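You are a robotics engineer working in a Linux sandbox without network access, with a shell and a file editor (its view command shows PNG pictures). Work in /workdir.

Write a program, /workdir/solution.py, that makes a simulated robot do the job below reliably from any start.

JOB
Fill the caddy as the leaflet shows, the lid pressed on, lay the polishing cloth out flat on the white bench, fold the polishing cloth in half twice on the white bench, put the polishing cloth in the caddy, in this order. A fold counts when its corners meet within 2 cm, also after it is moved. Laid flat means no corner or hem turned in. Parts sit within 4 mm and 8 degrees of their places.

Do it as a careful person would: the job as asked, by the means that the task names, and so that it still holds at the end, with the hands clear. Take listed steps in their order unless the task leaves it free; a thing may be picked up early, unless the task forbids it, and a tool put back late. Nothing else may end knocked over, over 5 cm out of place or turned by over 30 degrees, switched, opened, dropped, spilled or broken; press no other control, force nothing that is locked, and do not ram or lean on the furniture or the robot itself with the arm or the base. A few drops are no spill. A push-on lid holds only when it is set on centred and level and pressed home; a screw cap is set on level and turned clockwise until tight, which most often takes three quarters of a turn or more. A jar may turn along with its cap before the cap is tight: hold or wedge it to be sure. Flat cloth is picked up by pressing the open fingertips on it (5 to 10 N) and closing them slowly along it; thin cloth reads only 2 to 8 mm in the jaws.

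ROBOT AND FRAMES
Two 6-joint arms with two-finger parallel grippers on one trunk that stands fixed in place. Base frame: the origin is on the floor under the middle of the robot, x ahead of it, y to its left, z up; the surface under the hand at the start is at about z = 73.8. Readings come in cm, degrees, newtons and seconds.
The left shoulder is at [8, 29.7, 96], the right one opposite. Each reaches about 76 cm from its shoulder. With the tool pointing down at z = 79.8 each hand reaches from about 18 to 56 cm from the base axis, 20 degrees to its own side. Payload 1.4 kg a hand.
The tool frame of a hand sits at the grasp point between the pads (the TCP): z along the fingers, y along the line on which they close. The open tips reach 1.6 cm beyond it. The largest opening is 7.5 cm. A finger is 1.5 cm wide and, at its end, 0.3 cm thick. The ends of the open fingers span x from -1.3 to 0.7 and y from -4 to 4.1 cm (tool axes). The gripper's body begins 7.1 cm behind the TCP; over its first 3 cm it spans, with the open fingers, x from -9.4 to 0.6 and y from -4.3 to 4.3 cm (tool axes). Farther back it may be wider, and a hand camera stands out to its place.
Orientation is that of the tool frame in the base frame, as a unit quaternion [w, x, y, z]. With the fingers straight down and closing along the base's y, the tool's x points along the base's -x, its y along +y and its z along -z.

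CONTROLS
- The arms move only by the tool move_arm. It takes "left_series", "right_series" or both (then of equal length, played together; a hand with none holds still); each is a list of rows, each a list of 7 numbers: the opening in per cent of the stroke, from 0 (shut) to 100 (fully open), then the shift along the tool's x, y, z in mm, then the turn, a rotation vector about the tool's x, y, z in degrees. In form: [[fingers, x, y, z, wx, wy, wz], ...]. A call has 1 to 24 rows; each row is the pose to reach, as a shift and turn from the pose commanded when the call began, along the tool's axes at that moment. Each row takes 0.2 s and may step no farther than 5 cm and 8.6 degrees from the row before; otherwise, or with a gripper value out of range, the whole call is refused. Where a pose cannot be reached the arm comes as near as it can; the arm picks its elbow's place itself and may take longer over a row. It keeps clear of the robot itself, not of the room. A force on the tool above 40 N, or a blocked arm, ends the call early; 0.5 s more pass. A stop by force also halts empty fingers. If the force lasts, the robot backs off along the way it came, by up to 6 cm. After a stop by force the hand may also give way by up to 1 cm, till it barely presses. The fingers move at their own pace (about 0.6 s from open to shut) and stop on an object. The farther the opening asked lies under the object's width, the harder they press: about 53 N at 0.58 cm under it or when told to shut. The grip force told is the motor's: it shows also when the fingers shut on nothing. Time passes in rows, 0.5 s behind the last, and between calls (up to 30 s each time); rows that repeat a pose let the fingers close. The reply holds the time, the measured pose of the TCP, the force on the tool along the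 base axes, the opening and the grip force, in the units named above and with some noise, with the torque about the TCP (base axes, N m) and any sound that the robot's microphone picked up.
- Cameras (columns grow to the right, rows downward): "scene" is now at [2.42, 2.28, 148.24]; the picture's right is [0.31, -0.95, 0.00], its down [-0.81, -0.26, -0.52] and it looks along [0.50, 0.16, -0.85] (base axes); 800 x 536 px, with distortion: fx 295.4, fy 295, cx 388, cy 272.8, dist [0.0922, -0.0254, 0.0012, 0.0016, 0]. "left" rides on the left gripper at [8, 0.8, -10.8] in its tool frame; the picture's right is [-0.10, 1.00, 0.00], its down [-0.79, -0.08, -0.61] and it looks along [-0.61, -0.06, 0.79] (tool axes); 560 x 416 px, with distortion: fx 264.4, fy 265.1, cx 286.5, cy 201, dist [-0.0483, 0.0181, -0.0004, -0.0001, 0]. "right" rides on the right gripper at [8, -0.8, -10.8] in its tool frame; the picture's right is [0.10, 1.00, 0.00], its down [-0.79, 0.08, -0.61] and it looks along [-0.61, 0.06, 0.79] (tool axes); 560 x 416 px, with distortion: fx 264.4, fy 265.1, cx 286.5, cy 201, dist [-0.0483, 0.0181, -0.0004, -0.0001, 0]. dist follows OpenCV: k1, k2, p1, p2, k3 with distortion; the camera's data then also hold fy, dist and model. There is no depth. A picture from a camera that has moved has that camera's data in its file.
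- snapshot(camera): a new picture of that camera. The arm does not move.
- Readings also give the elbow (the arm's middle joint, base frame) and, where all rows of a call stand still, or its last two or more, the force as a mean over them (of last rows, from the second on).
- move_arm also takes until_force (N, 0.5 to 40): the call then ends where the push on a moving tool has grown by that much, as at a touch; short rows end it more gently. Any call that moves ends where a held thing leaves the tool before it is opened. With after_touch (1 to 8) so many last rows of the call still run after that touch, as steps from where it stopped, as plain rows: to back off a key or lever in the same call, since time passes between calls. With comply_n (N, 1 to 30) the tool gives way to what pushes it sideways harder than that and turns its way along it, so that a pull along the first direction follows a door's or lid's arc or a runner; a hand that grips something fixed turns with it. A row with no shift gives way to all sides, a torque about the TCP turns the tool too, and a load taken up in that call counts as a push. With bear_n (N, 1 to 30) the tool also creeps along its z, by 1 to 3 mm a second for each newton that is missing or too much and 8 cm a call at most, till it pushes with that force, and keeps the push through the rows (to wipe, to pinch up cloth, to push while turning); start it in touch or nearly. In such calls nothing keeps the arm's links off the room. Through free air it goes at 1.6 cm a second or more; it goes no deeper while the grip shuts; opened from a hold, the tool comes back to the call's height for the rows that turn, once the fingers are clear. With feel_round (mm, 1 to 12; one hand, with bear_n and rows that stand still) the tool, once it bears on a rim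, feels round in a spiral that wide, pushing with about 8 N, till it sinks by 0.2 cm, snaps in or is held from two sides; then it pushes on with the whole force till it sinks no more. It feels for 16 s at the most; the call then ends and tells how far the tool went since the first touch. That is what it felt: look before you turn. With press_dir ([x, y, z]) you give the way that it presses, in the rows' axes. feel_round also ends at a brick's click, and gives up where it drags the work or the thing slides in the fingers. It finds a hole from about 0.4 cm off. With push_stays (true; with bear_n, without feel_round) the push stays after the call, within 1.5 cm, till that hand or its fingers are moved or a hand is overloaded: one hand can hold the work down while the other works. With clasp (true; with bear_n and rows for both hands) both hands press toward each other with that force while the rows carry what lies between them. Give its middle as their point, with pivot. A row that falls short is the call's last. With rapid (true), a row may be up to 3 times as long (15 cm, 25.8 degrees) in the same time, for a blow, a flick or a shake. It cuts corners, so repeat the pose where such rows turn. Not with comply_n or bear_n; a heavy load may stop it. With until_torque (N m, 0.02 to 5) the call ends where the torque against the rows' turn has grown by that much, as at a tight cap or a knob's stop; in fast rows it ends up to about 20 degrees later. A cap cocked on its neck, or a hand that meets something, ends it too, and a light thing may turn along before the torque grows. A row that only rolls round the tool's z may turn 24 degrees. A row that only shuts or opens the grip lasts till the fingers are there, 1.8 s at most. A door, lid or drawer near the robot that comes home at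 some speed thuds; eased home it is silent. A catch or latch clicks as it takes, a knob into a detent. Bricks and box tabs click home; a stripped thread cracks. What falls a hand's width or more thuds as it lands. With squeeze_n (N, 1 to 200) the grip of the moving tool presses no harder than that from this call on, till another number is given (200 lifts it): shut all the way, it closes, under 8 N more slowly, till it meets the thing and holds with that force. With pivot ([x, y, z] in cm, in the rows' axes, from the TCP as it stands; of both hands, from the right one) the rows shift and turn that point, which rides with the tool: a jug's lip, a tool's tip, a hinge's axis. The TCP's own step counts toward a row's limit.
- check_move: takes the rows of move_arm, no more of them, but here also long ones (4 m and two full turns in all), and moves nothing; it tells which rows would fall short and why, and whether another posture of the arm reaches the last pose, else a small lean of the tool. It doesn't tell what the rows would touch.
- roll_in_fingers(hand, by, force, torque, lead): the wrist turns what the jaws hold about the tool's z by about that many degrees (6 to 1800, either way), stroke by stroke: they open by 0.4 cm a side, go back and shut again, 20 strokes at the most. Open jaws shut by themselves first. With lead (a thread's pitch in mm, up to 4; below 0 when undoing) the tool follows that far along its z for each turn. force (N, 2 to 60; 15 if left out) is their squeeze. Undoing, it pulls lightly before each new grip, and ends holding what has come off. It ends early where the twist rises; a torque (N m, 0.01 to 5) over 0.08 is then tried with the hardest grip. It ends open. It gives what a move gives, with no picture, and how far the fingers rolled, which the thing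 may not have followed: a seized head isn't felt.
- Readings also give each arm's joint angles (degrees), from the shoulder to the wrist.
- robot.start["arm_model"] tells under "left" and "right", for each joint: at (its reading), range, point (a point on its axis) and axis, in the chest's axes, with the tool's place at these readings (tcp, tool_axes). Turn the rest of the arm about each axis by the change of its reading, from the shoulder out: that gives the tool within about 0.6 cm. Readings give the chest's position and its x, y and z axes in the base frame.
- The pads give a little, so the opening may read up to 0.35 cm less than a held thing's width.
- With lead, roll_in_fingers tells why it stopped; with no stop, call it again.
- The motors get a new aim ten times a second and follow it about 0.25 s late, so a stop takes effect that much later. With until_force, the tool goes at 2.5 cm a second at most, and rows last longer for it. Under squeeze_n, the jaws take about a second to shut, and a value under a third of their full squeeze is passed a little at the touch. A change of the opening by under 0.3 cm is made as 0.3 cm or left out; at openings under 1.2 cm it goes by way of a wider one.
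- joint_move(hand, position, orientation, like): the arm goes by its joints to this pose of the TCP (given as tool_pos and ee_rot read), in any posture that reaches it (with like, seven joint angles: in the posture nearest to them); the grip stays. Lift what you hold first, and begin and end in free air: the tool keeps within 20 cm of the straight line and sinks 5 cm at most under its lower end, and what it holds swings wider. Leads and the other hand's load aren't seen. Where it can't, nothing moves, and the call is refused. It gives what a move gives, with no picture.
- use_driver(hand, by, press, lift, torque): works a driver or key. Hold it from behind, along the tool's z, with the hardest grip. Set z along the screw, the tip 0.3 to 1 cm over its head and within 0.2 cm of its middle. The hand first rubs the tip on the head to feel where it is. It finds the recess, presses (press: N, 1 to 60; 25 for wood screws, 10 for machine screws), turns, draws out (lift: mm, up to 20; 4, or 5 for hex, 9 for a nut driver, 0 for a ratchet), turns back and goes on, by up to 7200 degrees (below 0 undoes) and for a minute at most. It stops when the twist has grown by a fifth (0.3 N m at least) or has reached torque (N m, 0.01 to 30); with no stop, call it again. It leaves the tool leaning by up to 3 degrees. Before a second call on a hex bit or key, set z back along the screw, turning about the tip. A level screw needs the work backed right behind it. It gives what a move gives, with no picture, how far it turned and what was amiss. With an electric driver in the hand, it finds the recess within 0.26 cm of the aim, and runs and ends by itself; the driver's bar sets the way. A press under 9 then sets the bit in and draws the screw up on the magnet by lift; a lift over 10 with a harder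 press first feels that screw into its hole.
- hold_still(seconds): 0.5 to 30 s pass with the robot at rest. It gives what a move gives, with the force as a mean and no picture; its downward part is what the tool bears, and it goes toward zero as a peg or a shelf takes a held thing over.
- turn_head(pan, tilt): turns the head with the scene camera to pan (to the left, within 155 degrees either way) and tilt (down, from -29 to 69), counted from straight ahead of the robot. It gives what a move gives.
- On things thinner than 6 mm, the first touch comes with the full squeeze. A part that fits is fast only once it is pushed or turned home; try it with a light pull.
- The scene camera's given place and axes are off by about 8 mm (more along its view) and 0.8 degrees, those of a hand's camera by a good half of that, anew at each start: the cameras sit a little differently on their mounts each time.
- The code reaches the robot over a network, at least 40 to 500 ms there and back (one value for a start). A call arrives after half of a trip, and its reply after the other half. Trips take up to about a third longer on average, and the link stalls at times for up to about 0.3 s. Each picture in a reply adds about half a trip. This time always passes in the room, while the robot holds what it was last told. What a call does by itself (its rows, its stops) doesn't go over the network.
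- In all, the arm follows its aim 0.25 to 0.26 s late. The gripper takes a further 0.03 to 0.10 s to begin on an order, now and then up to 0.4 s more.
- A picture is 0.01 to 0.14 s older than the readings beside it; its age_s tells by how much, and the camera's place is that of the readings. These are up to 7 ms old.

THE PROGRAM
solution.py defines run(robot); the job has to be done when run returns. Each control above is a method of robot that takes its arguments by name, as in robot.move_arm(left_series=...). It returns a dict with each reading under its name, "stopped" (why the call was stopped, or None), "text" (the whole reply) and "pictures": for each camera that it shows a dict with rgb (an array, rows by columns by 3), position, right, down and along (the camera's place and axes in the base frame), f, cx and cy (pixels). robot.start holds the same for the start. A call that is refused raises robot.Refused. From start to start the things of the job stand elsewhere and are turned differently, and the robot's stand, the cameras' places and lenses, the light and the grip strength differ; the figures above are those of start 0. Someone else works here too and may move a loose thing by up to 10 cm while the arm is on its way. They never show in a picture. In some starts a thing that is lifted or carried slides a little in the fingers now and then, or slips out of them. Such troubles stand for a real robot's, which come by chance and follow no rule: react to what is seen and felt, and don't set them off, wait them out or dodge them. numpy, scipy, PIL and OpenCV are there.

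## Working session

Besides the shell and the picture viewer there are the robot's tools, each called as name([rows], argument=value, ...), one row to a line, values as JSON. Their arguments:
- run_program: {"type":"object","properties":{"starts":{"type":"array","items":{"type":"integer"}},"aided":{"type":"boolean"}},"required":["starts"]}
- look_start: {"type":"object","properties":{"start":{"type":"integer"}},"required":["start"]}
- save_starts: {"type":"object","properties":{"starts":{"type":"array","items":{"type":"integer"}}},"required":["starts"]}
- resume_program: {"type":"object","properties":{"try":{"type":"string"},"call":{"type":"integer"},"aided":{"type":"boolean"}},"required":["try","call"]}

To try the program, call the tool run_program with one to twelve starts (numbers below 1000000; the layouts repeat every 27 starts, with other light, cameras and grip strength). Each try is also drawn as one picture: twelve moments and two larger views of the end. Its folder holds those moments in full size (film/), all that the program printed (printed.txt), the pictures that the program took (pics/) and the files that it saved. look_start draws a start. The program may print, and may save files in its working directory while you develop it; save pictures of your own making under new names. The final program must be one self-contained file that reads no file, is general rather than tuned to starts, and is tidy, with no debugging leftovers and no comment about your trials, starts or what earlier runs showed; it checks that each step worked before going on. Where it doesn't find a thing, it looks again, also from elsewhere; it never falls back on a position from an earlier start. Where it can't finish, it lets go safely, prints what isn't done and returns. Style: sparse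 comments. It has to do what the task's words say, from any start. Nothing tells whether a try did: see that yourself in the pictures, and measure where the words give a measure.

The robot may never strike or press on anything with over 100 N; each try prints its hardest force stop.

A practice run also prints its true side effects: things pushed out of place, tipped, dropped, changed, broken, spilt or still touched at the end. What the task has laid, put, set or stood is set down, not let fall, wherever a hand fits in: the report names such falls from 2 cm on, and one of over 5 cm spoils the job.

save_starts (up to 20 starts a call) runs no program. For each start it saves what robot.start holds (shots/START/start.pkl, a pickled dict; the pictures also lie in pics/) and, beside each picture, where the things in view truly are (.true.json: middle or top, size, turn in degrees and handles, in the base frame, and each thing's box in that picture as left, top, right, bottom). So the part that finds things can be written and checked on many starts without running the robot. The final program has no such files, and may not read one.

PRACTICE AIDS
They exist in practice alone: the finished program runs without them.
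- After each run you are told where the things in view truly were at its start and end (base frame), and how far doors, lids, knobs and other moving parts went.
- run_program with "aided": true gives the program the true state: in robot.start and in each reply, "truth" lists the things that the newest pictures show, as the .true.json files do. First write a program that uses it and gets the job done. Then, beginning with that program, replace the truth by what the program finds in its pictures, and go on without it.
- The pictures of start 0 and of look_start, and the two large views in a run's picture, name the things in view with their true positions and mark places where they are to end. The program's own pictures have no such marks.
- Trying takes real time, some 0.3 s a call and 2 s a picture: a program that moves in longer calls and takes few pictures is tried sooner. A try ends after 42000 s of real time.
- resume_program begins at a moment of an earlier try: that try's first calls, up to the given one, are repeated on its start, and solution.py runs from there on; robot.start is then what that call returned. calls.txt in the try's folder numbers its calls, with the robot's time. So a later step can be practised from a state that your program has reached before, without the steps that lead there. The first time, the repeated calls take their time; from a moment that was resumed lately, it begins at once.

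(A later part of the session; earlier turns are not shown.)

```bash
cd /workdir/dev && cat hands.py job.py opt.py
```

```text
# ---------------------------------------------------------------- pinching and carrying cloth

PINCH_TILTS = (0, 12, -12, 24, 35, -24, 46, -35)
LEAST_GAP = 0.07
MARGIN = 1.1
BANK = 50
WIDE = 7.0
FARTHEST = 80


def lowest_tip(R):
    """From the TCP to where the shut fingers would touch the bench."""
    tips = FINGER_OUTLINE[2:5] * [1, 0, 1] @ R.T
    weight = np.exp((tips[:, 2].min() - tips[:, 2]) / 0.25)
    return np.r_[(weight @ tips / weight.sum())[:2], tips[:, 2].min()]


def stance_at(point, azimuth, tilt=0.0, bank=0.0):
    return np.r_[point, azimuth, tilt, bank]


def moved(stance, shift):
    return np.r_[stance[:3] + shift, stance[3:]]


def banked(stance, bank):
    return np.r_[stance[:5], bank]


def gone_along(stance, corner, found):
    """The stance, gone along with a corner to where that was found."""
    offset = stance[:3] - corner.point
    point = found.at(offset @ corner.along, offset @ corner.inward)
    return np.r_[point[:2], stance[2], stance[3] + wrap(heading(found.inward) - heading(corner.inward)), stance[4:]]


def drawn_back(stance):
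    """From where the hand's camera has the spot in view."""
    return moved(stance, (UP - toward(stance[3]) * np.tan(np.radians(max(stance[4], 0)))) * 5.5)


def withdrawn(stance, outward):
    return moved(stance, outward * 3.8 + UP * 2.0) * [1, 1, 1, 1, 1, 0.7]


class Sweep(namedtuple("Sweep", "start end aside bite bank short low thickness width pointed hand tilt", defaults=[None, False, None, 0])):
    """A grip that leaves no kink: the lower finger slides along a hem, toward a corner, and gradually under it."""

    def stance(self, corner, along, inward, height, bank):
        point = corner.at(along, inward, height)
        ahead = heading(point - arm_root(self.hand))
        return stance_at(point, ahead + wrap(heading(corner.along) - ahead), self.tilt, bank * corner.spin)

    def opened(self, corner, along, inward, height, bank, gap=WIDE):
        """With the tip of the lower finger at this place."""
        slope = np.radians(bank)
        return self.stance(corner, along, inward + np.cos(slope) * gap / 2, height + np.sin(slope) * (gap / 2 + 0.3), bank)

    def watching(self, corner):
        return self.stance(corner, *((4, -1) if self.width else (-1, 0)), 0, 0)

    def closing(self, corner, gap):
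        rise = 1 - 0.7 * gap / WIDE
        return self.opened(corner.pointed() if self.pointed else corner, self.aside,
                           self.bite * np.sqrt(1 + self.pointed) + 0.3 * rise, rise, self.bank, gap)

    def course(self, corner, bank=15):
        steps = ((0, -0.6, 0, bank), (0.15, -0.6, -0.3, bank), (0.5, 0.4, -0.3, bank),
                 (0.8, self.bite - 0.6, -0.2, self.bank - 8), (1, self.bite, 0.3, self.bank))
        way = [self.opened(corner, self.start + share * (self.end - self.start), *rest) for share, *rest in steps]
        return way + [self.closing(corner, WIDE)]

    def holding(self, corner, back, rise, bank):
        """With the held hem over a corner's hem, or some way inward of it and higher."""
        return self.stance(corner.pointed() if self.pointed else corner, self.aside, self.short + back, self.low + rise, bank)


class Pincher(Packer):
    """Works with stances: the fingertips' place, then the tool's azimuth, tilt and bank."""

    def __init__(self, robot):
        super().__init__(robot)
        self.stance, self.wary = {}, 0.0

    def clash(self, between):
        return 0.4 * max(0, 4 + self.wary - between) ** 2 if between > 1.5 else np.inf

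    def reach(self, hand, stance):
        """Joint readings for a stance, and how far the fingers have to lean outward to get there."""
        ahead = heading(stance[:3] - arm_root(hand))
        axes = rot_z(np.clip(stance[3] - ahead, -118, 118)) @ rot_x(stance[5]) @ tool_axes(0, stance[4])

        def leaning(lean):
            R = rot_z(ahead) @ rot_y(-lean) @ axes
            T = pose(R, stance[:3] - lowest_tip(R))
            q = self.solve(hand, T, False)
            slack = np.minimum(q - JOINT_MIN, JOINT_MAX - q)[1:5].min()
            return q, 0.0 if slack > 2.5 else 0.01 + norm((self.world.tool(hand, q) - T)[:3, 3])

        misses = {}
        for lean in range(0, 100, 8):
            q, misses[lean] = leaning(lean)
            if not misses[lean]:
                for less in (4, 2, 1) if lean else ():
                    nearer, miss = leaning(lean - less)
                    q, lean = (q, lean) if miss else (nearer, lean - less)
                return q, lean
        lean = min(misses, key=misses.get)
        return leaning(lean)[0], lean if misses[lean] < 0.1 else np.inf

    def tips(self, hand):
        tool = self.tool(hand)
        return tool[:3, 3] + lowest_tip(tool[:3, :3])

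    def eased(self, hand, stance):
        """The stance, banked away from the robot so that it needs less of a lean."""
        away, best = np.sign(left_of(toward(stance[3])) @ (stance[:3] - arm_root(hand))), (np.inf, stance)
        for change in range(0, 64, 4):
            if change < best[0]:
                trial = banked(stance, stance[5] + away * change)
                best = min(best, (change + 2.5 * self.reach(hand, trial)[1], trial), key=by_score)
        return best[1]

    def strain(self, hand, way, exact):
        """How awkward it is for an arm to pass through these stances, the first ones with no lean. Also gives its balls."""
        qs, cost, inward = [], 0.0, np.sign(way[-1][5]) * left_of(toward(way[-1][3]))
        for stance in [*way, withdrawn(way[-1], -inward)]:
            q, lean = self.reach(hand, stance)
            low = stance[2] < self.world.level + 3.5
            twisted = max(abs(stance[3] - heading(stance[:3] - arm_root(hand))), abs(q[5]) + 2, 100) - 100
            if np.isinf(lean) or (low and twisted > 23) or (len(qs) < exact and lean > 3):
                return np.inf, None
            qs.append(q)
            cost += (lean / (35 if low else 200)) ** 2 + (twisted / (25 if low else 60)) ** 2
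        if way[-1][5]:
            fingers = fk(hand, qs[-2])[:3, 2]
            cost += (max(0, abs(way[-1][5]) - np.degrees(np.arctan2(fingers @ inward, -fingers[2]))) / 12) ** 1.5
        room = self.room(hand, qs, 1.5 if way[-1][5] else 4.0, skip=[OTHER[hand], "cloth"]).min()
        if exact > 1:
            room = min(room, *self.room(hand, qs[:exact], WIDE, skip=[OTHER[hand], "cloth"]))
            cost += self.reach(hand, way[-1])[1] / 5
        if exact:
            hovering = self.reach(hand, drawn_back(way[0]))[0]
            cost += 3 * max(0, -self.room(hand, [hovering], 4.0, skip=[OTHER[hand], "cloth"])[0])
        return (cost + 6 * max(0, 1 + self.wary / 2 - room), [arm_balls(hand, q) for q in qs]) if room > 0.2 else (np.inf, None)

    def choose(self, ways, leeway, pinching=True, flip=0.0, passing=()):
        """Turns each hand within the leeway, and tilts it, so that its way can be gone. Gives (cost, ways)."""
        found = {}
        for hand, way in ways.items():
            way, found[hand] = np.array(way), []
            if norm((way[:, :3] - arm_root(hand)) * LEVEL).max() > FARTHEST:
                return np.inf, None
            roll = way[0, 3] - heading(way[0, :3] - arm_root(hand))
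            trials = [(2 * (off / leeway) ** 2 + ((tilt - way[0, 4]) / 45) ** 2 + flip * turn / 180 + (BANK - bank) / 9, off, turn, tilt, bank)
                      for off in np.linspace(-leeway, leeway, 9 if leeway > 30 else 5) for turn in (0, 180)[:1 + pinching]
                      for tilt in PINCH_TILTS for bank in (BANK, 40, 30, 15)[:4 if way[-1, 5] else 1]]
            for cost, off, turn, tilt, bank in sorted(trials):
                azimuths = way[:, 3] + (wrap(roll + off + turn) - roll if pinching else off)
                banks = np.r_[way[0, 5], np.clip(way[1:, 5], -bank, bank)] * (-1 if turn else 1)
                trial = np.c_[way[:, :3], azimuths, [tilt] * len(way), banks]
                strain, balls = self.strain(hand, trial, pinching)
                strain += max([self.clash(apart(balls[0], other)) for other in passing if balls], default=0)
                if strain < np.inf:
                    found[hand].append((cost + strain, {hand: trial}, balls))
                if len(found[hand]) >= (4 if passing else 16 * len(ways)):
                    break
            if not found[hand]:
                return np.inf, None
        if len(ways) == 1:
            return min(found[hand], key=by_score)[:2]
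        best = (np.inf, None)
        for a, b in sorted(itertools.product(*found.values()), key=lambda pair: pair[0][0] + pair[1][0]):
            if a[0] + b[0] < best[0]:
                best = min(best, (a[0] + b[0] + self.clash(min(map(apart, a[2], b[2]))), {**a[1], **b[1]}), key=by_score)
        return best

    def carry(self, ways, step=2.0, free=False):
        """Takes the hands together through their stances."""
        rows = {hand: [] for hand in ways}
        for goals in zip(*ways.values()):
            changes = np.array([goal - self.stance[hand] for hand, goal in zip(ways, goals)])
            count = int(max(norm(changes[:, :3]).max() / step, np.abs(changes[:, 3:]).max() / 6)) + 1
            for hand, goal in zip(ways, goals):
                between = np.linspace(self.stance[hand], goal, count + 1)[1:]
                rows[hand] += [(self.reach(hand, stance)[0], self.grip[hand]) for stance in between]
                self.stance[hand] = goal
        for hand, series in rows.items() if free else []:
            before, (last, grip) = series[-2][0] if len(series) > 1 else self.q[hand], series.pop()
            series += [(before + share * (last - before), grip) for share in (0.45, 0.8, 1)]
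        for _ in range(3):
            why = self.follow(rows, free)
            if not why or "left the tool" not in why:
                break
            done = np.argmin(sum(norm(np.array([q for q, _ in rows[hand]]) - self.q[hand]) for hand in ways))
            rows = {hand: series[done:] for hand, series in rows.items()}
        for hand in ways if why else []:
            self.stance[hand] = np.r_[self.tips(hand), self.stance[hand][3:]]
        return why

    def hover(self, hand, stance, opening):
        self.stance[hand] = drawn_back(stance)
        if self.travel(hand, self.reach(hand, self.stance[hand])[0], opening):
            self.wary = min(self.wary + 1.5, 4.5)
            raise Slip(f"the {hand} hand didn't get to the cloth")

    def touch(self, hand, stance, force):
        """Sets the fingertips down and presses on."""
        self.carry({hand: [moved(stance, UP * 3), moved(stance, UP * 1.4)]}, 1.2, free=True)
        dbg("touch", self, hand, self.tips(hand) - self.stance[hand][:3])
        if norm((self.tips(hand) - stance[:3]) * LEVEL) > 0.2:
            self.carry({hand: [moved(stance, UP * 1.1)]}, free=True)
        self.carry({hand: [stance]}, 0.5)
        for _ in range(3):
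            q = self.reach(hand, stance)[0]
            self.play({hand: [(self.pushing(hand, q, -UP * force), self.grip[hand])] * 2})
            sunk = stance[2] - self.tips(hand)[2]
            if sunk < 0.2:
                break
            stance = moved(stance, -UP * sunk)
        dbg("touch", self, hand, self.tips(hand) - self.stance[hand][:3])

    def bear(self, rows, force, **options):
        """Presses on through each hand's rows of (stance, opening)."""
        return self.play({hand: [(self.pushing(hand, self.reach(hand, stance)[0], -UP * force), gap) for stance, gap in series]
                          for hand, series in rows.items()}, **options)

    def pinch(self, stances, inward, grip):
        """The outer finger pushes the cloth's edge up against the inner one; then the jaws shut in the air."""
        def closing(stance, gap):
            return moved(stance, inward * (opening - gap) / 2)

        opening = grip.bite + MARGIN
        for hand, stance in stances.items():
            self.touch(hand, stance, grip.force)
        for gap in np.linspace(opening, grip.half, 5)[1:]:
            for _ in range(3):
                if not self.bear({hand: [(closing(stance, gap), gap)] * 2 for hand, stance in stances.items()}, grip.force, squeeze_n=8):
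                    break
        dbg("half", self, stances)
        stances = {hand: closing(stance, grip.half) for hand, stance in stances.items()}
        self.stance.update(stances)
        self.carry({hand: [moved(stance, (UP + inward * 0.75) * grip.lift)] for hand, stance in stances.items()}, 1.0)
        self.play({hand: [(self.order[hand], 0.0)] * 2 for hand in stances})
        self.carry({hand: [moved(stance, UP * 2 + inward * 1.5)] for hand, stance in stances.items()}, 1.0)
        dbg("pinch", self, stances)

    def sweep(self, grip, corner, bank):
        hand, start = grip.hand, grip.course(corner, bank)[0]
        self.grip[hand] = WIDE
        self.touch(hand, start, 2)
        corner = corner.shifted(UP * (self.tips(hand)[2] - start[2]))
        if not self.carry({hand: grip.course(corner, bank)[1:]}, 0.5):
            dbg("tell", self, "under", hand, corner)
            self.follow({hand: [(self.reach(hand, grip.closing(corner, gap))[0], gap) for gap in np.linspace(WIDE, 1, 13)]}, False)
            self.stance[hand] = grip.closing(corner, 0)
            self.follow({hand: [(self.reach(hand, self.stance[hand])[0], 0.0)] * 3}, False, squeeze_n=8)
            self.jaws(hand, 0.0)
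        dbg("sweep", self, hand, bank, self.gap(hand))

    def has_cloth(self, hand):
        return self.grip[hand] == 0 and self.gap(hand) > LEAST_GAP

    def let_go(self, hands, outward, opening=4.0):
        """Opens the jaws and draws them off the cloth's edge."""
        self.play({hand: [(self.order[hand], opening)] * 2 for hand in hands})
        ends = {hand: withdrawn(self.stance[hand], outward) for hand in hands}
        self.carry({hand: [end, np.r_[moved(end, UP * 5 - outward * 2)[:5], 0]] for hand, end in ends.items()}, 1.0)

    def make_way(self, ways):
        for hand, way in ways.items() if len(ways) == 1 else []:
            self.park([OTHER[hand]], passing=[self.reach(hand, stance)[0] for stance in way])


# ---------------------------------------------------------------- the job

def run(robot):
    rig = Folder(robot)
    undone = list(PARTS) + ["cloth"]
    try:
        rig.find_room()
        for hand in HANDS:
            rig.calibrate(hand)
        for name in PARTS:
            rig.fit(name)
            dbg("stage", rig, name)
            undone.remove(name)
        rig.pack_cloth()
        undone.remove("cloth")
    except (Trouble, robot.Refused) as trouble:
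        print(f"Stopped, as {trouble}. Not packed: {', '.join(undone)}.")
        with contextlib.suppress(Trouble, robot.Refused):
            rig.unload()
            rig.put_down()
    if "bench" in rig.world.slot:
        rig.park()
    dbg("end", rig)

MAXN = 18; DOWN = 1; LIMIT = 4200
_flaw = Outline.flaw
Outline.flaw = lambda self, sides: _flaw(self, sides) / (2.5 if sides else 1)
```

```bash
cd /workdir/dev && sed -n 262,335p cloth.py; cat outline.py
```

```text
                    azimuth, tilt = self.stance[hand][3:5]
                    azimuth += wrap(heading(way) + 90 - azimuth, 180)
                    ways[hand] = [stance_at(corners[hand].at(grip.aside, x, drop + z), azimuth, tilt) for x, z in ((-drag, 2), (4, -2.7))]
                    ways[hand] += ending(corners[hand], azimuth)
                strain, ways = self.choose(ways, 24 if grip.bank else 80, pinching=False)
                best = min(best, (cost + strain, ways, corners), key=by_score)
        if np.isinf(best[0]):
            raise Slip("there is no way to lay the cloth")
        dbg("lay", self, *best[:2])
        return best[1:]

    def settle(self, ways):
        """Goes to the start of the ways and lets the hanging cloth swing out."""
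        self.carry({hand: way[:1] for hand, way in ways.items()}, 1.2, free=True)
        self.read(self.robot.hold_still(seconds=2.5))

    def onto(self, corner, grip, azimuth, course):
        """The way on which a held hem comes down onto a corner, with the fingers pointing ever more toward the cloth."""
        azimuth += wrap(heading(corner.inward) + 90 - azimuth, 180)
        bank = grip.bank * np.sign(left_of(toward(azimuth)) @ corner.inward)
        return [stance_at(corner.at(grip.aside, grip.short + back, grip.low + z), azimuth, bank=bank * share) for back, z, share in course]

    def lay(self, hands, turns, grip):
        def ending(corner, azimuth):
            return self.onto(Corner(corner.at(0, length), corner.along, -corner.inward), grip, azimuth, ((6, 3.5, 0.7), (0, 0, 1)))

        length = HANG[len(hands)] - 7
        width = self.span() + 2 * grip.aside if len(hands) == 2 else 12.0
        ways, corners = self.plan_trail(turns, range(-6, 9, 3), (length / 2, width / 2), grip, ending)
        self.settle(ways)
        self.carry({hand: way[1:] for hand, way in ways.items()})
        self.let_go(hands, corners[hands[0]].inward)
        return {hand: way[-1, :3] for hand, way in ways.items()}

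    def spread(self, outline, luck, turn_over):
        """Lifts the cloth by one or two tips and lays it down again, more open than before."""
        hold, ways = self.best_hold(outline, luck)
        by_hem = isinstance(hold.get("left"), Corner)
        squares = {hand: 0.6 if by_hem else tip.square for hand, tip in hold.items()}
        self.released = [(tip.point, 0.0) for tip in hold.values()]
        if by_hem:
            self.take_hem(ways, hold)
        for hand in [] if by_hem else sorted(hold, key=lambda hand: -squares[hand]):
            self.take_tip(hand, ways[hand][0], hold[hand])
        self.carry({hand: way[1:3] for hand, way in ways.items()})
        if len(hold) == 2:
            self.stretch()
        hands = [hand for hand in hold if self.has_cloth(hand)]
        if not hands:
            raise Slip("the cloth has slipped")
        self.park([hand for hand in hold if hand not in hands])
        if len(hands) == 2 and by_hem:
            ends = self.lay(hands, [inward_turn(hold) + 180 * (not turn_over)], HEM)
        else:
            ends = self.lay(hands, range(0, 360, 180 if len(hands) == 2 else 30), TIP)
        self.released = [(ends[hand], squares[hand]) for hand in hands]

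    def skim(self, hand, stance, outward):
        """Opens the jaws on the cloth: one finger pins it, while the other skims outward over it."""
        self.touch(hand, stance, 6)
        self.play({hand: [(self.pushing(hand, self.reach(hand, moved(self.stance[hand], outward * 0.6 * gap))[0], -UP * 6), gap)
                          for gap in np.linspace(self.grip[hand], STROKE, 12)[1:]]})
        self.stance[hand] = moved(stance, outward * 0.6 * STROKE)
        self.carry({hand: [moved(self.stance[hand], UP * 4), drawn_back(stance)]})

    def smooth(self, corner):
        """Looks closely at a corner and strokes it open if need be. Gives whether it lies open."""
        start = stance_at(self.grounded(corner.point + corner.diagonal * 5), heading(corner.diagonal) + 90)
        cost, ways = min((self.choose({hand: [start]}, 28, flip=0.5) for hand in HANDS), key=by_score)
        dbg("lay", self, cost, ways)
        if not ways:
            return None
        (hand, (start,)), = ways.items()
        start[5] = -3 * np.sign(left_of(toward(start[3])) @ corner.diagonal)


# ---------------------------------------------------------------- the cloth's outline

CLOTH_SIDE = 29.7
FOLDED = 14.4
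LEVEL = np.array([1.0, 1.0, 0.0])


def left_of(v):
    return np.cross(UP, v)


class Vertex:
    """A tip of the outline; square tells how much it looks like a free corner of the cloth."""

    def __init__(self, index, point, inward, square):
        self.index, self.point, self.inward, self.square = index, point, inward, square


class Corner:
    """A square corner, with the ways along one of its hems and inward from that hem."""

    def __init__(self, point, along, inward):
        self.point, self.along, self.inward = point, along, inward
        self.diagonal, self.spin = unit(along + inward), np.sign(left_of(along) @ inward)

    def at(self, along, inward, up=0.0):
        return self.point + self.along * along + self.inward * inward + UP * up

    def turned(self):
        return Corner(self.point, self.inward, self.along)

    def shifted(self, by):
        return Corner(self.point + by, self.along, self.inward)

    def swung(self, angle, pivot):
        R = rot_z(angle)
        return Corner(pivot + R @ (self.point - pivot), R @ self.along, R @ self.inward)

    def pointed(self):
        """With its diagonal as the way inward."""
        return self.swung(-45 * self.spin, self.point)


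def hems_of(quad):
    """Each side's two corners, anticlockwise."""
    return [(Corner(a, unit(b - a), left_of(unit(b - a))), Corner(b, unit(a - b), left_of(unit(b - a))))
            for a, b in zip(quad, np.roll(quad, -1, 0))]


def square_hems(T, side):
    return hems_of(apply(T, np.array([[-1, -1, 0], [1, -1, 0], [1, 1, 0], [-1, 1, 0]]) * side / 2))


def facing(hems):
    """Each corner with the one that it meets when the cloth is folded over from its hem."""
    return [list(zip(ends, mates[::-1])) for ends, mates in zip(hems, hems[2:] + hems[:2])]


class Outline:
    """The cloth's rim in one picture, laid onto a level plane; it runs anticlockwise."""

    CELL, STEP = 0.125, 0.25

    def __init__(self, view, plane, half, bare):
        self.plane, self.half = plane, np.array(half, float)
        grid = plane_grid(plane, half, self.CELL)
        px = view.project(grid)
        self.known = view.shows(px) & (apply(inv(view.T), grid)[..., 2] > 1) & (sample(np.float32(bare), px) > 0.5)
        r, g, b = cv2.split(view.smooth / view.white.astype(np.float32))
        rich = (np.minimum(r, g) - b) / (0.5 * (r + g) + 0.04)
        rough = cloth_mask(view, bare & view.clear)
        full = np.median(rich[rough]) if rough.any() else 1.0
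        near = cv2.dilate(np.uint8(rough), np.ones((5, 5), np.uint8))
        self.mask = ndimage.binary_fill_holes((sample(rich * near, px) > 0.42 * full) & self.known)
        shade = np.log(sample(r + g, px) + 0.05)
        self.relief = ndimage.gaussian_gradient_magnitude(shade, 1.5) / self.CELL
        self.area = self.mask.sum() * self.CELL ** 2
        self.inside = cv2.distanceTransform(np.uint8(np.pad(self.known, 1)), cv2.DIST_L2, 3)[1:-1, 1:-1] * self.CELL
        rims = cv2.findContours(np.uint8(self.mask), cv2.RETR_EXTERNAL, cv2.CHAIN_APPROX_NONE)[0]
        self.rims = [self.trace(rim) for rim in sorted(rims, key=cv2.contourArea, reverse=True) if len(rim) > 50]
        self.points, self.seen = self.rims[0] if self.rims else (np.zeros((0, 3)), np.zeros(0, bool))

    def trace(self, rim):
        cells = rim[::-1 if cv2.contourArea(rim, True) > 0 else 1, 0, ::-1].astype(float)
        cells = ndimage.gaussian_filter1d(cells, 1.2, axis=0, mode="wrap")
        run = np.r_[0, np.cumsum(norm(np.diff(cells, axis=0)))] * self.CELL
        cells = np.column_stack([np.interp(np.arange(0, run[-1], self.STEP), run, c) for c in cells.T])
        return self.place(cells), sample(self.inside, cells[:, ::-1]) > 0.4

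    def place(self, cells):
        return apply(self.plane, np.c_[cells * self.CELL - self.half, np.zeros(len(cells))])

    def cells(self, points):
        return ((apply(inv(self.plane), points)[..., :2] + self.half) / self.CELL)[..., ::-1]

    def share(self, points):
        """How many of these points show, and how many of those show cloth, as shares."""
        px = self.cells(points)
        known = sample(self.inside, px) > 0.2
        return known.mean(), (sample(np.float32(self.mask), px) * known).sum() / max(known.sum(), 1)

    def stretch(self, index, first, last):
        return self.points[(index + np.arange(round(first / self.STEP), round(last / self.STEP) + 1)) % len(self.points)]

    def vertices(self):
        P, found = self.points, []
        legs = [unit(np.roll(P, -k * 10, 0) - P) for k in (1, -1)]
        bend = np.degrees(np.arctan2(np.cross(legs[0], legs[1])[:, 2], (legs[0] * legs[1]).sum(1))) % 360
        for i in np.flatnonzero((bend == ndimage.minimum_filter1d(bend, 17, mode="wrap")) & (bend < 145) & self.seen):
            ahead, behind = self.stretch(i, 0.75, 6), self.stretch(i, -6, -0.75)[::-1]
            ways = [unit(leg[-1] - leg[0]) for leg in (ahead, behind)]
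            crooked = max(np.abs((leg - leg[0]) @ left_of(way)).max() for leg, way in zip((ahead, behind), ways))
            angle = np.degrees(np.arccos(ways[0] @ ways[1]))
            flaws = ((angle - 90) / 16) ** 2 + ((bend[i] - 94) / 18) ** 2 + (crooked / 0.4) ** 2
            found.append(Vertex(i, P[i], unit(legs[0][i] + legs[1][i]), 1 / (1 + flaws)))
        return found

    def bulge(self, a, b):
        """How far the rim strays from the straight line between two vertices."""
        count = len(self.points)
        between = self.points[(a.index + np.linspace(0, wrap(b.index - a.index, count), 40).astype(int)) % count]
        return np.abs((between - a.point) @ left_of(unit(b.point - a.point))).max()

    def quad(self):
        """The corners, anticlockwise, of the four straight sides that fit the rim best."""
        P, normals, offsets = self.points, [], []
        way = unit(np.roll(P, -8, 0) - np.roll(P, 8, 0))
        yaw = np.degrees(np.angle(np.exp(4j * np.arctan2(way[:, 1], way[:, 0])).sum())) / 4
        for along in map(toward, yaw + np.arange(0, 360, 90)):
            x, y = (P[way @ along >= min(0.8, np.sort(way @ along)[-3])] @ axis for axis in (along, left_of(along)))
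            slope, offset = 0.0, np.median(y)
            for scale in (1.0, 0.5, 0.3):
                slope, offset = np.polyfit(x, y, 1, w=1 / np.hypot(scale, y - slope * x - offset))
            normals.append((left_of(along) - slope * along)[:2])
            offsets.append(offset)
        return np.array([np.r_[np.linalg.pinv([normals[k - 1], normals[k]]) @ [offsets[k - 1], offsets[k]], P[0, 2]] for k in range(4)])

    def hems(self):
        return hems_of(self.quad())

    def hem(self, side):
        return min(self.hems(), key=lambda ends: ends[0].inward @ side)

    def lack(self, corner):
        """How far the cloth stays behind a square corner, along its diagonal."""
        return min(((P - corner.point) @ corner.diagonal).min() for P, _ in self.rims)

    def stray(self, a, b):
        """How far the rim strays from the side between two corners, apart from its ends."""
        run, off = np.array([a.along, a.inward]) @ (self.points - a.point).T
        return np.abs(off[(run > 5.5) & (run < norm(a.point - b.point) - 5.5) & (off < 7)]).max(initial=0)

    def ruffle(self, a, b):
        """How much a ridge or edge shows along the inside of a side, as where the hem is turned in."""
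        band = np.array([[a.at(run, off) for off in np.arange(1.2, 6, 0.2)] for run in np.linspace(3, norm(a.point - b.point) - 3, 30)])
        return np.median(sample(self.relief, self.cells(band)).max(1))

    def flaw(self, sides):
        """Over 1 if this isn't the cloth halved once toward each of the sides, or spread out but for its corners."""
        hems = self.hems()
        wrong = [norm(a.point - b.point) - (FOLDED if any(abs(a.along @ side) > 0.7 for side in sides) else CLOTH_SIDE) for a, b in hems]
        lack, stray = max(self.lack(a) for a, _ in hems), max(self.stray(a, b) for a, b in hems)
        dbg("flaw", self, wrong, lack, stray)
        return max(np.abs(wrong).max() / 1.3, lack / (1.5 if sides else 3.6), stray / 1.3)

    def tip(self, point, inward, within=3.5):
        """The outermost seen point of the rim near this one, or None."""
        best = None
        for P, seen in self.rims:
            depth = (P - point) @ inward
            peak = depth == ndimage.minimum_filter1d(depth, 17, mode="wrap")
            for p in P[peak & ndimage.minimum_filter1d(seen, 3, mode="wrap") & (norm((P - point) * LEVEL) < within)]:
                best = p if best is None or norm(p - point) < norm(best - point) else best
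        return best

    def corner(self, near, width=None):
        """Finds a square corner again by its hem and the edges that show at the hem's ends; or gives None."""
        if not self.rims:
            return None
        P = np.vstack([P[seen] for P, seen in self.rims])
        N = np.vstack([left_of(unit(np.roll(P, -3, 0) - np.roll(P, 3, 0)))[seen] for P, seen in self.rims])
        for band in (6.0, 3.5, 2.0, 1.0, 0.6, 0.5):
            edges = [near, near.turned()] + ([Corner(near.at(width, 0), near.inward, -near.along)] if width else [])
            rows, misses = [np.diag([0.05, 0.05, 6.0])], [np.zeros(3)]
            for edge in edges:
                run, off = np.array([edge.along, edge.inward]) @ (P - edge.point).T
                on = (np.abs(off) < band) & (N @ edge.inward > 0.9) & (run > 1 - band)
                on &= run < (14 if not width else width if edge is near else 9)
                on &= on.sum() >= 5
                if edge is near and not on.any():
                    return None
                weight = np.interp(run[on], [1, 4, 8, 14], [0.2, 1, 1, 0.6]) / np.hypot(1, 3 * off[on] / band)
                weight /= 1 if edge.point is near.point else 2
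                turn = left_of(P[on] - near.point) @ edge.inward
                rows.append(np.c_[np.tile(edge.inward[:2], (on.sum(), 1)), turn] * weight[:, None])
                misses.append(off[on] * weight)
            dx, dy, turn = np.linalg.lstsq(np.vstack(rows), np.concatenate(misses), rcond=None)[0]
            near = Corner(near.point + [dx, dy, 0], *np.array([near.along, near.inward]) @ rot_z(np.degrees(turn)).T)
        return near
```

```bash
cd /workdir/dev && cat cdbg.py; cat c7.py c6.py mkstate.py
```

```text
def _DL(rig, p):
    a = apply(inv(rig.bench), p); return np.round(np.stack([a[..., 0] + BENCH_HALF[0], BENCH_HALF[1] - a[..., 1], a[..., 2]], -1), 1)
def _corners(rig):
    c = _D.truth.get('polishing cloth')
    if not c or 'own_corners' not in c: return None
    return np.array(c['own_corners']) + apply(rig.world.place('caddy'), UP * 1.5) - _D.truth['caddy']['centre']
def _meet(P):
    if P is None: return ''
    D = spatial.distance.cdist(P, P)
    return 'MEET %s all %.1f xy %.1f' % (np.round(min([D[0, 1], D[2, 3]], [D[0, 3], D[1, 2]], key=max), 1), D.max(), spatial.distance.pdist(P[:, :2]).max())
def dbg_flaw(o, *m): o.measures = m
def dbg_cloth(rig, o, sides):
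    v = _D.view; S = 6
    d, l = np.meshgrid(np.arange(47, -3, -1 / S), np.arange(-1, 64, 1 / S), indexing='ij')
    im = sample(v.rgb, v.project(apply(rig.bench, np.stack([d - BENCH_HALF[0], BENCH_HALF[1] - l, 0 * d], -1))))
    def px(p): a = _DL(rig, v.at_height(v.project(p), rig.world.level)); return np.array([int((a[1] + 1) * S), int((47 - a[0]) * S)])
    for t in o.vertices(): cv2.putText(im, '%.0f' % (100 * t.square), tuple(px(t.point - t.inward * 2) + [-8, 4]), 0, 0.45, (255, 0, 0), 1)
    P = _corners(rig); f = o.flaw(sides)
    for k, p in enumerate(P if P is not None else []):
        cv2.circle(im, tuple(px(p)), 2, (0, 0, 255), -1); cv2.putText(im, str(k), tuple(px(p) + [3, -3]), 0, 0.4, (0, 0, 255), 1)
    dbg('image', rig, 'top', im)
    say('CLOTH', len(sides), 'area %.2f' % (o.area / CLOTH_SIDE ** 2), 'flaw', float(f), *[np.round(m, 1) for m in o.measures if f < 3], *(('open', _D.truth['polishing cloth']['lies_open'], np.round(P[:, 2] - rig.world.level, 1) if f < 3 else '', _meet(P) if sides else '') if P is not None else ()))
    if f < 1.5 or not getattr(_D, 'once', 0): _D.once = 1; dbg('stage', rig, 's%d' % _D.calls); _D.notes.pop()
    _D.notes.append('%s%.0f' % ('aFG'[len(sides)], 100 * o.area / CLOTH_SIDE ** 2))
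    _D.n = getattr(_D, 'n', 0) + 1
    if _D.n > globals().get('MAXN', 99) or (globals().get('STRICT') and sides and f > 1): raise KeyError('enough')
def dbg_close(rig, v, o): o.view = v
def dbg_corner(rig, o, c, f):
    im = sample(o.view.rgb, o.view.project(plane_grid(o.plane, o.half, o.CELL)))
    def px(p): return tuple(np.round((apply(inv(o.plane), p)[:2] + o.half) / o.CELL).astype(int)[::-1].tolist())
    cv2.circle(im, px(c.point), 2, (255, 0, 0), -1)
    for leg in (f.along, f.inward) if f else []: cv2.line(im, px(f.point), px(f.point + 6 * leg), (0, 0, 255), 1)
    P = _corners(rig); b = ''; A = np.array([c.along, c.inward, UP])
    if P is not None and f:
        low = P[P[:, 2] < rig.world.level + 2.5]; b = (f.point - low[np.argmin(norm((low - f.point) * LEVEL))]) if len(low) else np.zeros(3)
        _D.bias = {**getattr(_D, 'bias', {}), o.view.hand: b * LEVEL * (norm(b * LEVEL) < 2)}; b = np.round(A @ b, 1)
    say('  corner', f and np.round(A @ (f.point - c.point), 1)[:2], 'seen-true', b)
    cv2.imwrite('k%03d.jpg' % _D.calls, im[::-1, ::-1, ::-1])
def dbg_hold(rig, value, cost, hold): say('  hold', float(value), float(cost), *['%s %s %.2f' % (h[0], _DL(rig, t.point)[:2], getattr(t, 'square', 9)) for h, t in hold.items()])
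def _ways(rig, ways): return ['%s %s>%s roll %.0f>%.0f tilt %d bank %d lean %s' % (h[0], *[_DL(rig, s[:3])[:2].round().astype(int) for s in w[[0, -1]]], *[s[3] - heading(s[:3] - arm_root(h)) for s in w[[0, -1]]], w[0, 4], w[-1, 5], rig.reach(h, w[-1])[1]) for h, w in (ways or {}).items()]
def dbg_lay(rig, cost, ways): say('  lay', float(cost), *_ways(rig, ways))
def dbg_half(rig, S): _D.half = {h: '%.1f/%.0f' % (rig.gap(h), rig.state[h + '_finger_force']) for h in S}
def dbg_pinch(rig, S): say('  pinch', *['%s %s %.2f %s' % (h[0], _D.half[h], rig.gap(h), s[3:].round()) for h, s in S.items()], getattr(_D, 'level', ''))
def _fmt(v): return '[' + ' '.join('%.1f' % x for x in v) + ']'
def dbg_end(rig):
    rig.look(); say('END', _meet(_corners(rig))); _D.notes.append(_meet(_corners(rig)))
def dbg_tell(rig, tag, hand, c):
    if not globals().get('DOWN'): return
    v = rig.look(hand); cv2.imwrite('m%03d.jpg' % _D.calls, v.rgb[40:380, 95:475, ::-1]); P = _corners(rig); A = np.array([c.along, c.inward, UP]); o = rig.grounded(c.point)
    if P is not None: say('T', hand[0], tag, '%.2f' % rig.gap(hand), 'tip', _fmt(A @ (rig.tips(hand) - o)), 'b %d l' % rig.stance[hand][5], rig.reach(hand, rig.stance[hand])[1], *['%d' % k + _fmt(A @ (p - o)) for k, p in enumerate(P) if norm((p - c.point) * LEVEL) < (17 if rig.sides else 9)], _meet(P) if tag == 'off' else '')
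def dbg_site(rig, cost, T): say('SITE', float(cost), T[:2, 3].round(), round(heading(T[:3, 0])))
def _plan(p):
    if not p: return ''
    if isinstance(p[0], list): return ' '.join('%s t%d' % (g.hand[0], g.tilt) for g, c, m in p[0]) + ' tow %d' % p[1]
    return '%s t%d a%.0f at %s in %d pin t%d' % (p[0].hand[0], p[0].tilt, p[0].aside, p[1].point[:2].astype(int), heading(p[1].inward), p[3][4])
def dbg_fold(rig, cost, p): say('FOLD', float(cost), _plan(p) if cost < 1e9 else '')
def dbg_lack(rig, lack):
    P = _corners(rig); say('  lack', lack, *(['D %.1f/%.1f z' % (norm((P[0] - P[2])[:2]), norm((P[1] - P[3])[:2])), _fmt(P[:, 2] - rig.world.level), np.argmin(norm(P - rig.tips(_D.view.hand)))] if P is not None else []))

def run(robot):
    rig = restore(Folder, robot); sides = rig.sides
    for _ in range(6):
        outline = rig.see_cloth()
        if sides and outline.flaw(sides) > 2.5: break
        try:
            if len(sides) == 2:
                if rig.stow(outline): break
            elif sides: rig.fold_again(outline)
            else: rig.fold_once(outline)
        except Slip as slip:
            dbg("slip", rig, slip); rig.put_down()
    rig.park(); dbg("end", rig)
MAXN = 7; DOWN = 1; LIMIT = 1500

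def run(robot):
    rig = restore(Folder, robot); rig.sides = []; rig.stale = 0; rig.creased = np.zeros(3)
    rig.lay_flat(rig.see_cloth(), False)
MAXN = 7; DOWN = 1
import sys,pickle,base64,zlib,glob,numpy as np
# mkstate run:start:stage ...  -> dev/state.py
S=[]
for a in sys.argv[1:]:
    n,s,st=a.split(':');d=glob.glob(f'/workdir/runs/{int(n):03d}_start{s}*')[0]
    S.append(pickle.load(open(f'{d}/state_{st}.pkl','rb')));S[-1]['clock']=[float(l.split()[1][:-1]) for l in open(d+'/log.txt') if l.strip().endswith('STAGE '+st)][0]
open('/workdir/dev/state.py','w').write('''

import pickle, base64, zlib
_STATES = %r
def restore(cls, robot):
    rig = cls.__new__(cls); Arms.__init__(rig, robot); q = dict(rig.q)
    s = min(pickle.loads(zlib.decompress(base64.b64decode(_STATES))), key=lambda s: abs(s['clock'] - robot.start['clock']) + sum(norm(s['q'][h] - q[h]) for h in HANDS))
    w = World.__new__(World); w.__dict__.update(s.pop('world')); rig.__dict__.update(s); rig.world = w; rig.q = w.q = q
    rig.__dict__.setdefault('stance', {}); rig.__dict__.setdefault('released', [])
    if sum(norm(s['q'][h] - q[h]) for h in HANDS) > 0.3:
        for h in HANDS: rig.synced[h] = False; rig.grip[h] = rig.gap(h); rig.sync(h)
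    return rig
''' % base64.b64encode(zlib.compress(pickle.dumps(S))))
```

```bash
cd /workdir/dev && cat t50.py && python t50.py 116 'T . (down|off)|CLOTH [12]' | cut -c1-200; grep -h "^SINGLE" bak/* | sort | uniq -c
```

```text
# corner offsets after each stage, relative to the mate corners
import sys,re,glob,numpy as np
np.set_printoptions(precision=1,suppress=True,linewidth=200)
for d in sorted(glob.glob('/workdir/runs/%03d_*'%int(sys.argv[1]))):
    L=[l.strip() for l in open(d+'/log.txt')];k=[i for i,l in enumerate(L) if ' FOLD ' in l and ' tow ' in l]
    if not k or not any('CLOTH 2' in l for l in L[k[-1]:]): continue
    print('==',d.split('start')[1])
    for l in L[k[-1]:]:
        l=l.split(' ',2)[2]
        if re.match(sys.argv[2],l): print(re.sub(r'area.*open \S+','',l).replace('MEET','M')[:170])
== 135
T l down 0.17 tip [3.3 1.9 2.4] b -3 l 0 0[-0.4 1.6 0.1] 3[-0.7 2.9 3.1]
T l off 6.33 tip [3.4 -0.1 9.0] b 0 l 0 0[-0.4 1.6 0.1] 3[-1.0 2.5 0.2] M [1.1 1.6] all 30.0 xy 30.0
CLOTH 1  [0.1 0.9 1.4 0.2] M [1.1 1.6] all 30.0 xy 30.0
T l down 0.28 tip [9.7 2.5 2.4] b 40 l 0 0[14.2 1.2 3.3] 1[12.4 -0.5 0.8] 2[13.4 0.7 1.2] 3[13.3 0.7 4.0]
T l off 4.51 tip [10.0 0.5 9.4] b 0 l 0 0[14.7 0.6 0.6] 1[12.6 -0.5 0.1] 2[13.6 0.7 0.3] 3[13.8 -0.9 0.3] M [1.9 1.6] all 2.5 xy 2.4
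CLOTH 2  [0.6 0.1 0.3 0.3] M [1.9 1.6] all 2.5 xy 2.4
CLOTH 2  [0.7 0.1 0.3 0.4] M [1.8 1.5] all 2.5 xy 2.5
T r down 0.38 tip [3.3 3.3 2.9] b 45 l 0 0[1.2 1.5 6.2] 1[0.5 3.6 4.0] 2[1.2 2.5 4.8] 3[-0.0 2.6 5.8]
T r off 3.99 tip [2.1 2.1 9.8] b 0 l 0 0[0.3 0.4 0.8] 1[-0.5 3.2 0.8] 2[0.2 1.7 0.7] 3[-1.0 1.7 0.7] M [1.8 1.7] all 2.9 xy 2.9
== 136
T l down 0.21 tip [2.8 2.5 1.7] b -3 l 0 1[1.0 0.8 1.2] 2[0.2 1.0 2.3]
T l off 6.32 tip [2.7 0.3 8.8] b 0 l 0 1[0.9 0.5 1.0] 2[-0.3 0.4 0.9] M [0.7 1.2] all 29.4 xy 29.4
CLOTH 1  [0.1 1.  0.9 0.6] M [0.7 1.2] all 29.4 xy 29.4
T l down 0.29 tip [10.1 2.4 2.7] b 20 l 0 0[14.3 -0.1 0.1] 1[14.6 2.3 2.4] 2[14.9 1.6 3.9] 3[14.0 0.3 0.5]
T l off 5.48 tip [9.9 0.8 9.2] b 0 l 0 0[14.3 -0.2 0.1] 1[14.9 2.0 1.0] 2[14.7 0.2 2.1] 3[14.0 0.2 0.3] M [0.5 2.1] all 2.4 xy 2.3
CLOTH 2  [0.1 1.  2.1 0.3] M [0.5 2.1] all 2.4 xy 2.3
CLOTH 2  [0.1 0.6 1.4 0.3] M [0.6 2.3] all 2.6 xy 2.5
T r down 0.46 tip [3.7 3.4 3.5] b -45 l 0 0[1.0 2.4 4.0] 1[0.4 4.5 4.6] 2[1.2 2.8 6.1] 3[1.7 2.8 5.2]
T r off 3.97 tip [2.0 1.9 9.9] b 0 l 13 0[0.0 1.8 0.7] 1[-0.2 4.0 1.1] 2[-0.1 1.7 1.8] 3[0.7 1.4 0.8] M [2.3 1.3] all 2.8 xy 2.8
== 139
T l down 0.23 tip [2.7 1.8 2.2] b -3 l 0 0[0.2 0.1 1.0] 1[0.9 3.7 1.6]
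T l off 6.32 tip [2.6 0.5 8.6] b 0 l 0 0[0.1 -0.1 0.8] 1[0.5 1.6 2.1] M [2.1 3. ] all 29.4 xy 29.4
CLOTH 1  [0.8 2.1 2.9 2.2] M [2.1 3. ] all 29.4 xy 29.4
T l down 0.27 tip [10.1 2.5 2.8] b 28 l 0 0[14.7 1.7 3.2] 1[14.1 0.9 2.8] 2[14.2 0.1 0.4] 3[14.2 1.1 0.1]
T l off 5.15 tip [9.8 0.8 9.0] b 0 l 0 0[14.4 1.4 1.3] 1[13.9 0.4 0.7] 2[14.3 0.2 0.1] 3[14.2 1.0 0.1] M [1.2 0.8] all 1.7 xy 1.2
CLOTH 2  [1.3 0.7 0.1 0.1] M [1.2 0.8] all 1.7 xy 1.2
CLOTH 2  [1.3 0.6 0.1 0.1] M [1.1 0.9] all 1.6 xy 1.0
T r down 0.51 tip [3.5 3.0 4.0] b 41 l 0 0[2.5 0.1 7.3] 1[2.7 2.6 5.0] 2[1.5 2.1 6.1] 3[1.8 2.2 5.7]
T r off 4.02 tip [2.2 2.0 9.4] b 0 l 0 0[1.3 -1.0 1.3] 1[1.9 1.4 1.0] 2[0.2 0.4 0.8] 3[0.4 0.3 0.7] M [1.7 2. ] all 2.6 xy 2.5
== 140
T l down 0.18 tip [2.5 1.9 2.2] b -3 l 0 1[0.2 -0.1 0.1] 2[-0.0 1.6 3.2]
T l off 6.30 tip [2.7 0.4 8.8] b 0 l 0 1[-0.1 -0.3 0.1] 2[-0.3 0.6 0.5] M [1.6 1. ] all 29.3 xy 29.3
CLOTH 1  [0.3 0.1 0.5 1.4] M [1.6 1. ] all 29.3 xy 29.3
T l down 0.29 tip [9.9 2.4 2.4] b 32 l 0 0[14.9 0.4 0.3] 1[14.9 2.9 3.9] 2[14.3 1.3 4.0] 3[13.8 1.0 1.4]
T l off 4.93 tip [9.7 0.8 9.1] b 0 l 0 0[14.9 -0.0 0.1] 1[14.9 2.1 2.6] 2[14.3 0.2 2.0] 3[14.0 0.6 1.3] M [1.6 2.1] all 3.3 xy 2.2
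CLOTH 2  [0.1 2.6 2.  1.3] M [1.6 2.1] all 3.3 xy 2.2
CLOTH 2  [0.1 2.6 1.9 1.3] M [1.5 2.3] all 3.2 xy 2.2
T r down 0.50 tip [3.1 3.4 2.9] b 45 l 0 0[0.9 2.7 4.9] 1[2.6 1.4 5.4] 2[1.2 2.6 5.3] 3[1.3 2.6 5.0]
T r off 4.00 tip [2.1 2.1 10.0] b 0 l 0 0[0.0 1.4 0.9] 1[2.2 0.8 2.6] 2[0.1 1.7 1.7] 3[0.3 1.6 1.5] M [0.7 2.5] all 2.8 xy 2.3
== 142
T l down 0.20 tip [3.1 1.9 2.1] b -3 l 0 0[-0.4 0.7 2.1] 1[1.1 -0.1 1.4]
T l off 6.30 tip [3.0 0.7 8.6] b 0 l 0 0[-0.4 0.3 0.2] 1[1.0 -0.6 0.5] M [1.7 3.1] all 30.4 xy 30.4
CLOTH 1  [0.2 0.5 0.  2.5] M [1.7 3.1] all 30.4 xy 30.4
T l down 0.29 tip [9.9 2.5 2.5] b 40 l 0 0[14.9 1.7 3.8] 1[15.6 2.8 2.6] 2[13.5 0.1 0.0] 3[14.1 1.5 0.9]
T l off 4.50 tip [10.0 0.7 9.3] b 0 l 0 0[15.1 0.6 1.5] 1[15.9 2.5 1.0] 2[13.5 0.1 0.0] 3[14.2 1.3 0.6] M [2.1 1.6] all 3.5 xy 3.4
CLOTH 2  [ 1.5  1.  -0.   0.6] M [2.1 1.6] all 3.5 xy 3.4
CLOTH 2  [1.4 0.9 0.  0.5] M [2.1 1.6] all 3.6 xy 3.5
T r down 0.43 tip [3.4 3.2 2.9] b 45 l 0 0[1.2 2.5 5.9] 1[2.9 1.1 5.8] 2[0.6 2.7 2.6] 3[1.6 3.1 4.8]
T r off 4.03 tip [2.0 2.1 10.0] b 0 l 0 0[0.4 1.4 2.7] 1[2.1 0.2 2.2] 2[0.5 2.4 0.8] 3[0.8 2.2 1.6] M [2.1 0.9] all 3.0 xy 2.7
== 143
T l down 0.23 tip [2.6 1.6 2.2] b -3 l 0 1[1.3 2.3 1.2] 2[0.3 0.1 0.1]
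T l off 6.38 tip [2.8 0.6 9.0] b 0 l 0 1[1.4 0.5 1.6] 2[0.3 0.0 0.1] M [2.9 1.9] all 29.8 xy 29.7
CLOTH 1  [2.  1.6 0.1 0.1] M [2.9 1.9] all 29.8 xy 29.7
T l down 0.26 tip [10.0 2.2 2.7] b 36 l 0 0[13.5 -0.2 1.4] 1[13.2 1.9 1.8] 2[14.8 2.2 3.3] 3[12.3 2.0 0.1]
T l off 4.70 tip [9.6 0.7 9.2] b 0 l 0 0[13.8 -0.1 0.2] 1[13.1 1.7 0.5] 2[15.0 1.7 1.6] 3[12.3 1.9 0.1] M [2.5 2.2] all 3.1 xy 2.8
CLOTH 2  [0.2 0.5 1.6 0.1] M [2.5 2.2] all 3.1 xy 2.8
CLOTH 2  [0.1 0.4 1.8 0.1] M [2.5 2.2] all 3.1 xy 2.6
T r down 0.46 tip [3.0 3.5 3.1] b 45 l 0 0[-0.0 2.8 5.2] 1[2.0 3.0 4.3] 2[1.8 0.6 6.3] 3[1.2 3.1 3.0]
T r off 3.97 tip [2.3 2.2 10.3] b 0 l 0 0[-0.8 1.8 2.1] 1[1.3 2.2 1.8] 2[0.7 -0.3 2.8] 3[0.4 1.8 0.7] M [1.8 2.7] all 2.9 xy 2.5
== 145
T l down 0.19 tip [3.8 1.8 2.2] b -3 l 0 1[0.5 -1.0 1.2] 2[1.2 0.7 2.9]
T l off 6.38 tip [3.9 0.2 8.3] b 0 l 0 1[0.4 -1.2 0.9] 2[1.0 -1.0 1.4] M [3.8 0.8] all 29.4 xy 29.4
CLOTH 1  [1.6 0.9 1.4 0.5] M [3.8 0.8] all 29.4 xy 29.4
T l down 0.29 tip [10.0 2.4 2.8] b 20 l 1 0[15.5 -0.3 0.2] 1[14.7 0.7 3.2] 2[14.2 0.3 2.8] 3[14.0 2.9 0.3]
T l off 5.47 tip [9.9 0.9 9.1] b 0 l 0 0[15.5 -0.3 0.1] 1[14.9 0.3 2.3] 2[14.3 -0.1 1.5] 3[14.0 2.8 0.3] M [2.4 3.1] all 3.4 xy 3.4
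CLOTH 2  [0.1 2.3 1.5 0.3] M [2.4 3.1] all 3.4 xy 3.4
CLOTH 2  [0.1 2.1 1.3 0.3] M [2.2 3.1] all 3.5 xy 3.5
T r down 0.53 tip [3.3 3.1 3.1] b 33 l 0 0[1.3 2.0 5.7] 1[1.9 1.4 6.2] 2[1.6 2.0 5.7] 3[3.7 1.8 3.4]
T r off 4.03 tip [2.1 2.2 9.5] b 0 l 0 0[-0.4 -0.2 0.9] 1[0.3 0.2 1.4] 2[-0.1 0.9 1.5] 3[2.7 1.0 0.9] M [1.  2.9] all 3.3 xy 3.3
== 147
T l down 0.18 tip [2.5 1.9 2.1] b -3 l 0 0[-0.0 0.5 2.9] 1[0.9 -1.5 0.2]
T l off 6.35 tip [2.8 0.5 8.6] b 0 l 0 0[-0.1 -0.8 0.5] 1[0.8 -1.5 0.1] M [1.1 0.5] all 29.2 xy 29.2
CLOTH 1  [0.5 0.1 0.7 1.2] M [1.1 0.5] all 29.2 xy 29.2
T l down 0.28 tip [9.8 2.4 2.7] b 28 l 0 0[14.9 1.5 4.0] 1[15.6 2.2 3.5] 2[14.8 0.3 0.7] 3[14.8 0.5 1.1]
T l off 5.13 tip [10.1 0.7 9.1] b 0 l 0 0[14.9 0.1 1.0] 1[15.9 1.5 1.2] 2[14.8 0.3 0.7] 3[15.0 0.4 0.8] M [1.7 0.3] all 1.8 xy 1.7
CLOTH 2  [1.  1.2 0.7 0.8] M [1.7 0.3] all 1.8 xy 1.7
CLOTH 2  [1.  1.4 0.7 0.8] M [1.6 0.2] all 1.7 xy 1.5
T r down 0.46 tip [3.2 3.4 2.9] b 45 l 0 0[1.4 2.2 5.6] 1[2.6 0.9 5.8] 2[0.4 4.3 4.1] 3[1.4 2.4 5.2]
T r off 3.96 tip [2.1 2.2 9.9] b 0 l 0 0[0.6 0.9 1.5] 1[1.9 -0.1 1.7] 2[-0.2 1.5 1.3] 3[0.4 1.1 1.4] M [1.7 0.7] all 2.7 xy 2.6
      1 SINGLE = Sweep(start=11.8, end=2.8, aside=2.8, bite=1.7, bank=32, short=2.3, low=2.1, thickness=0.1)
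```

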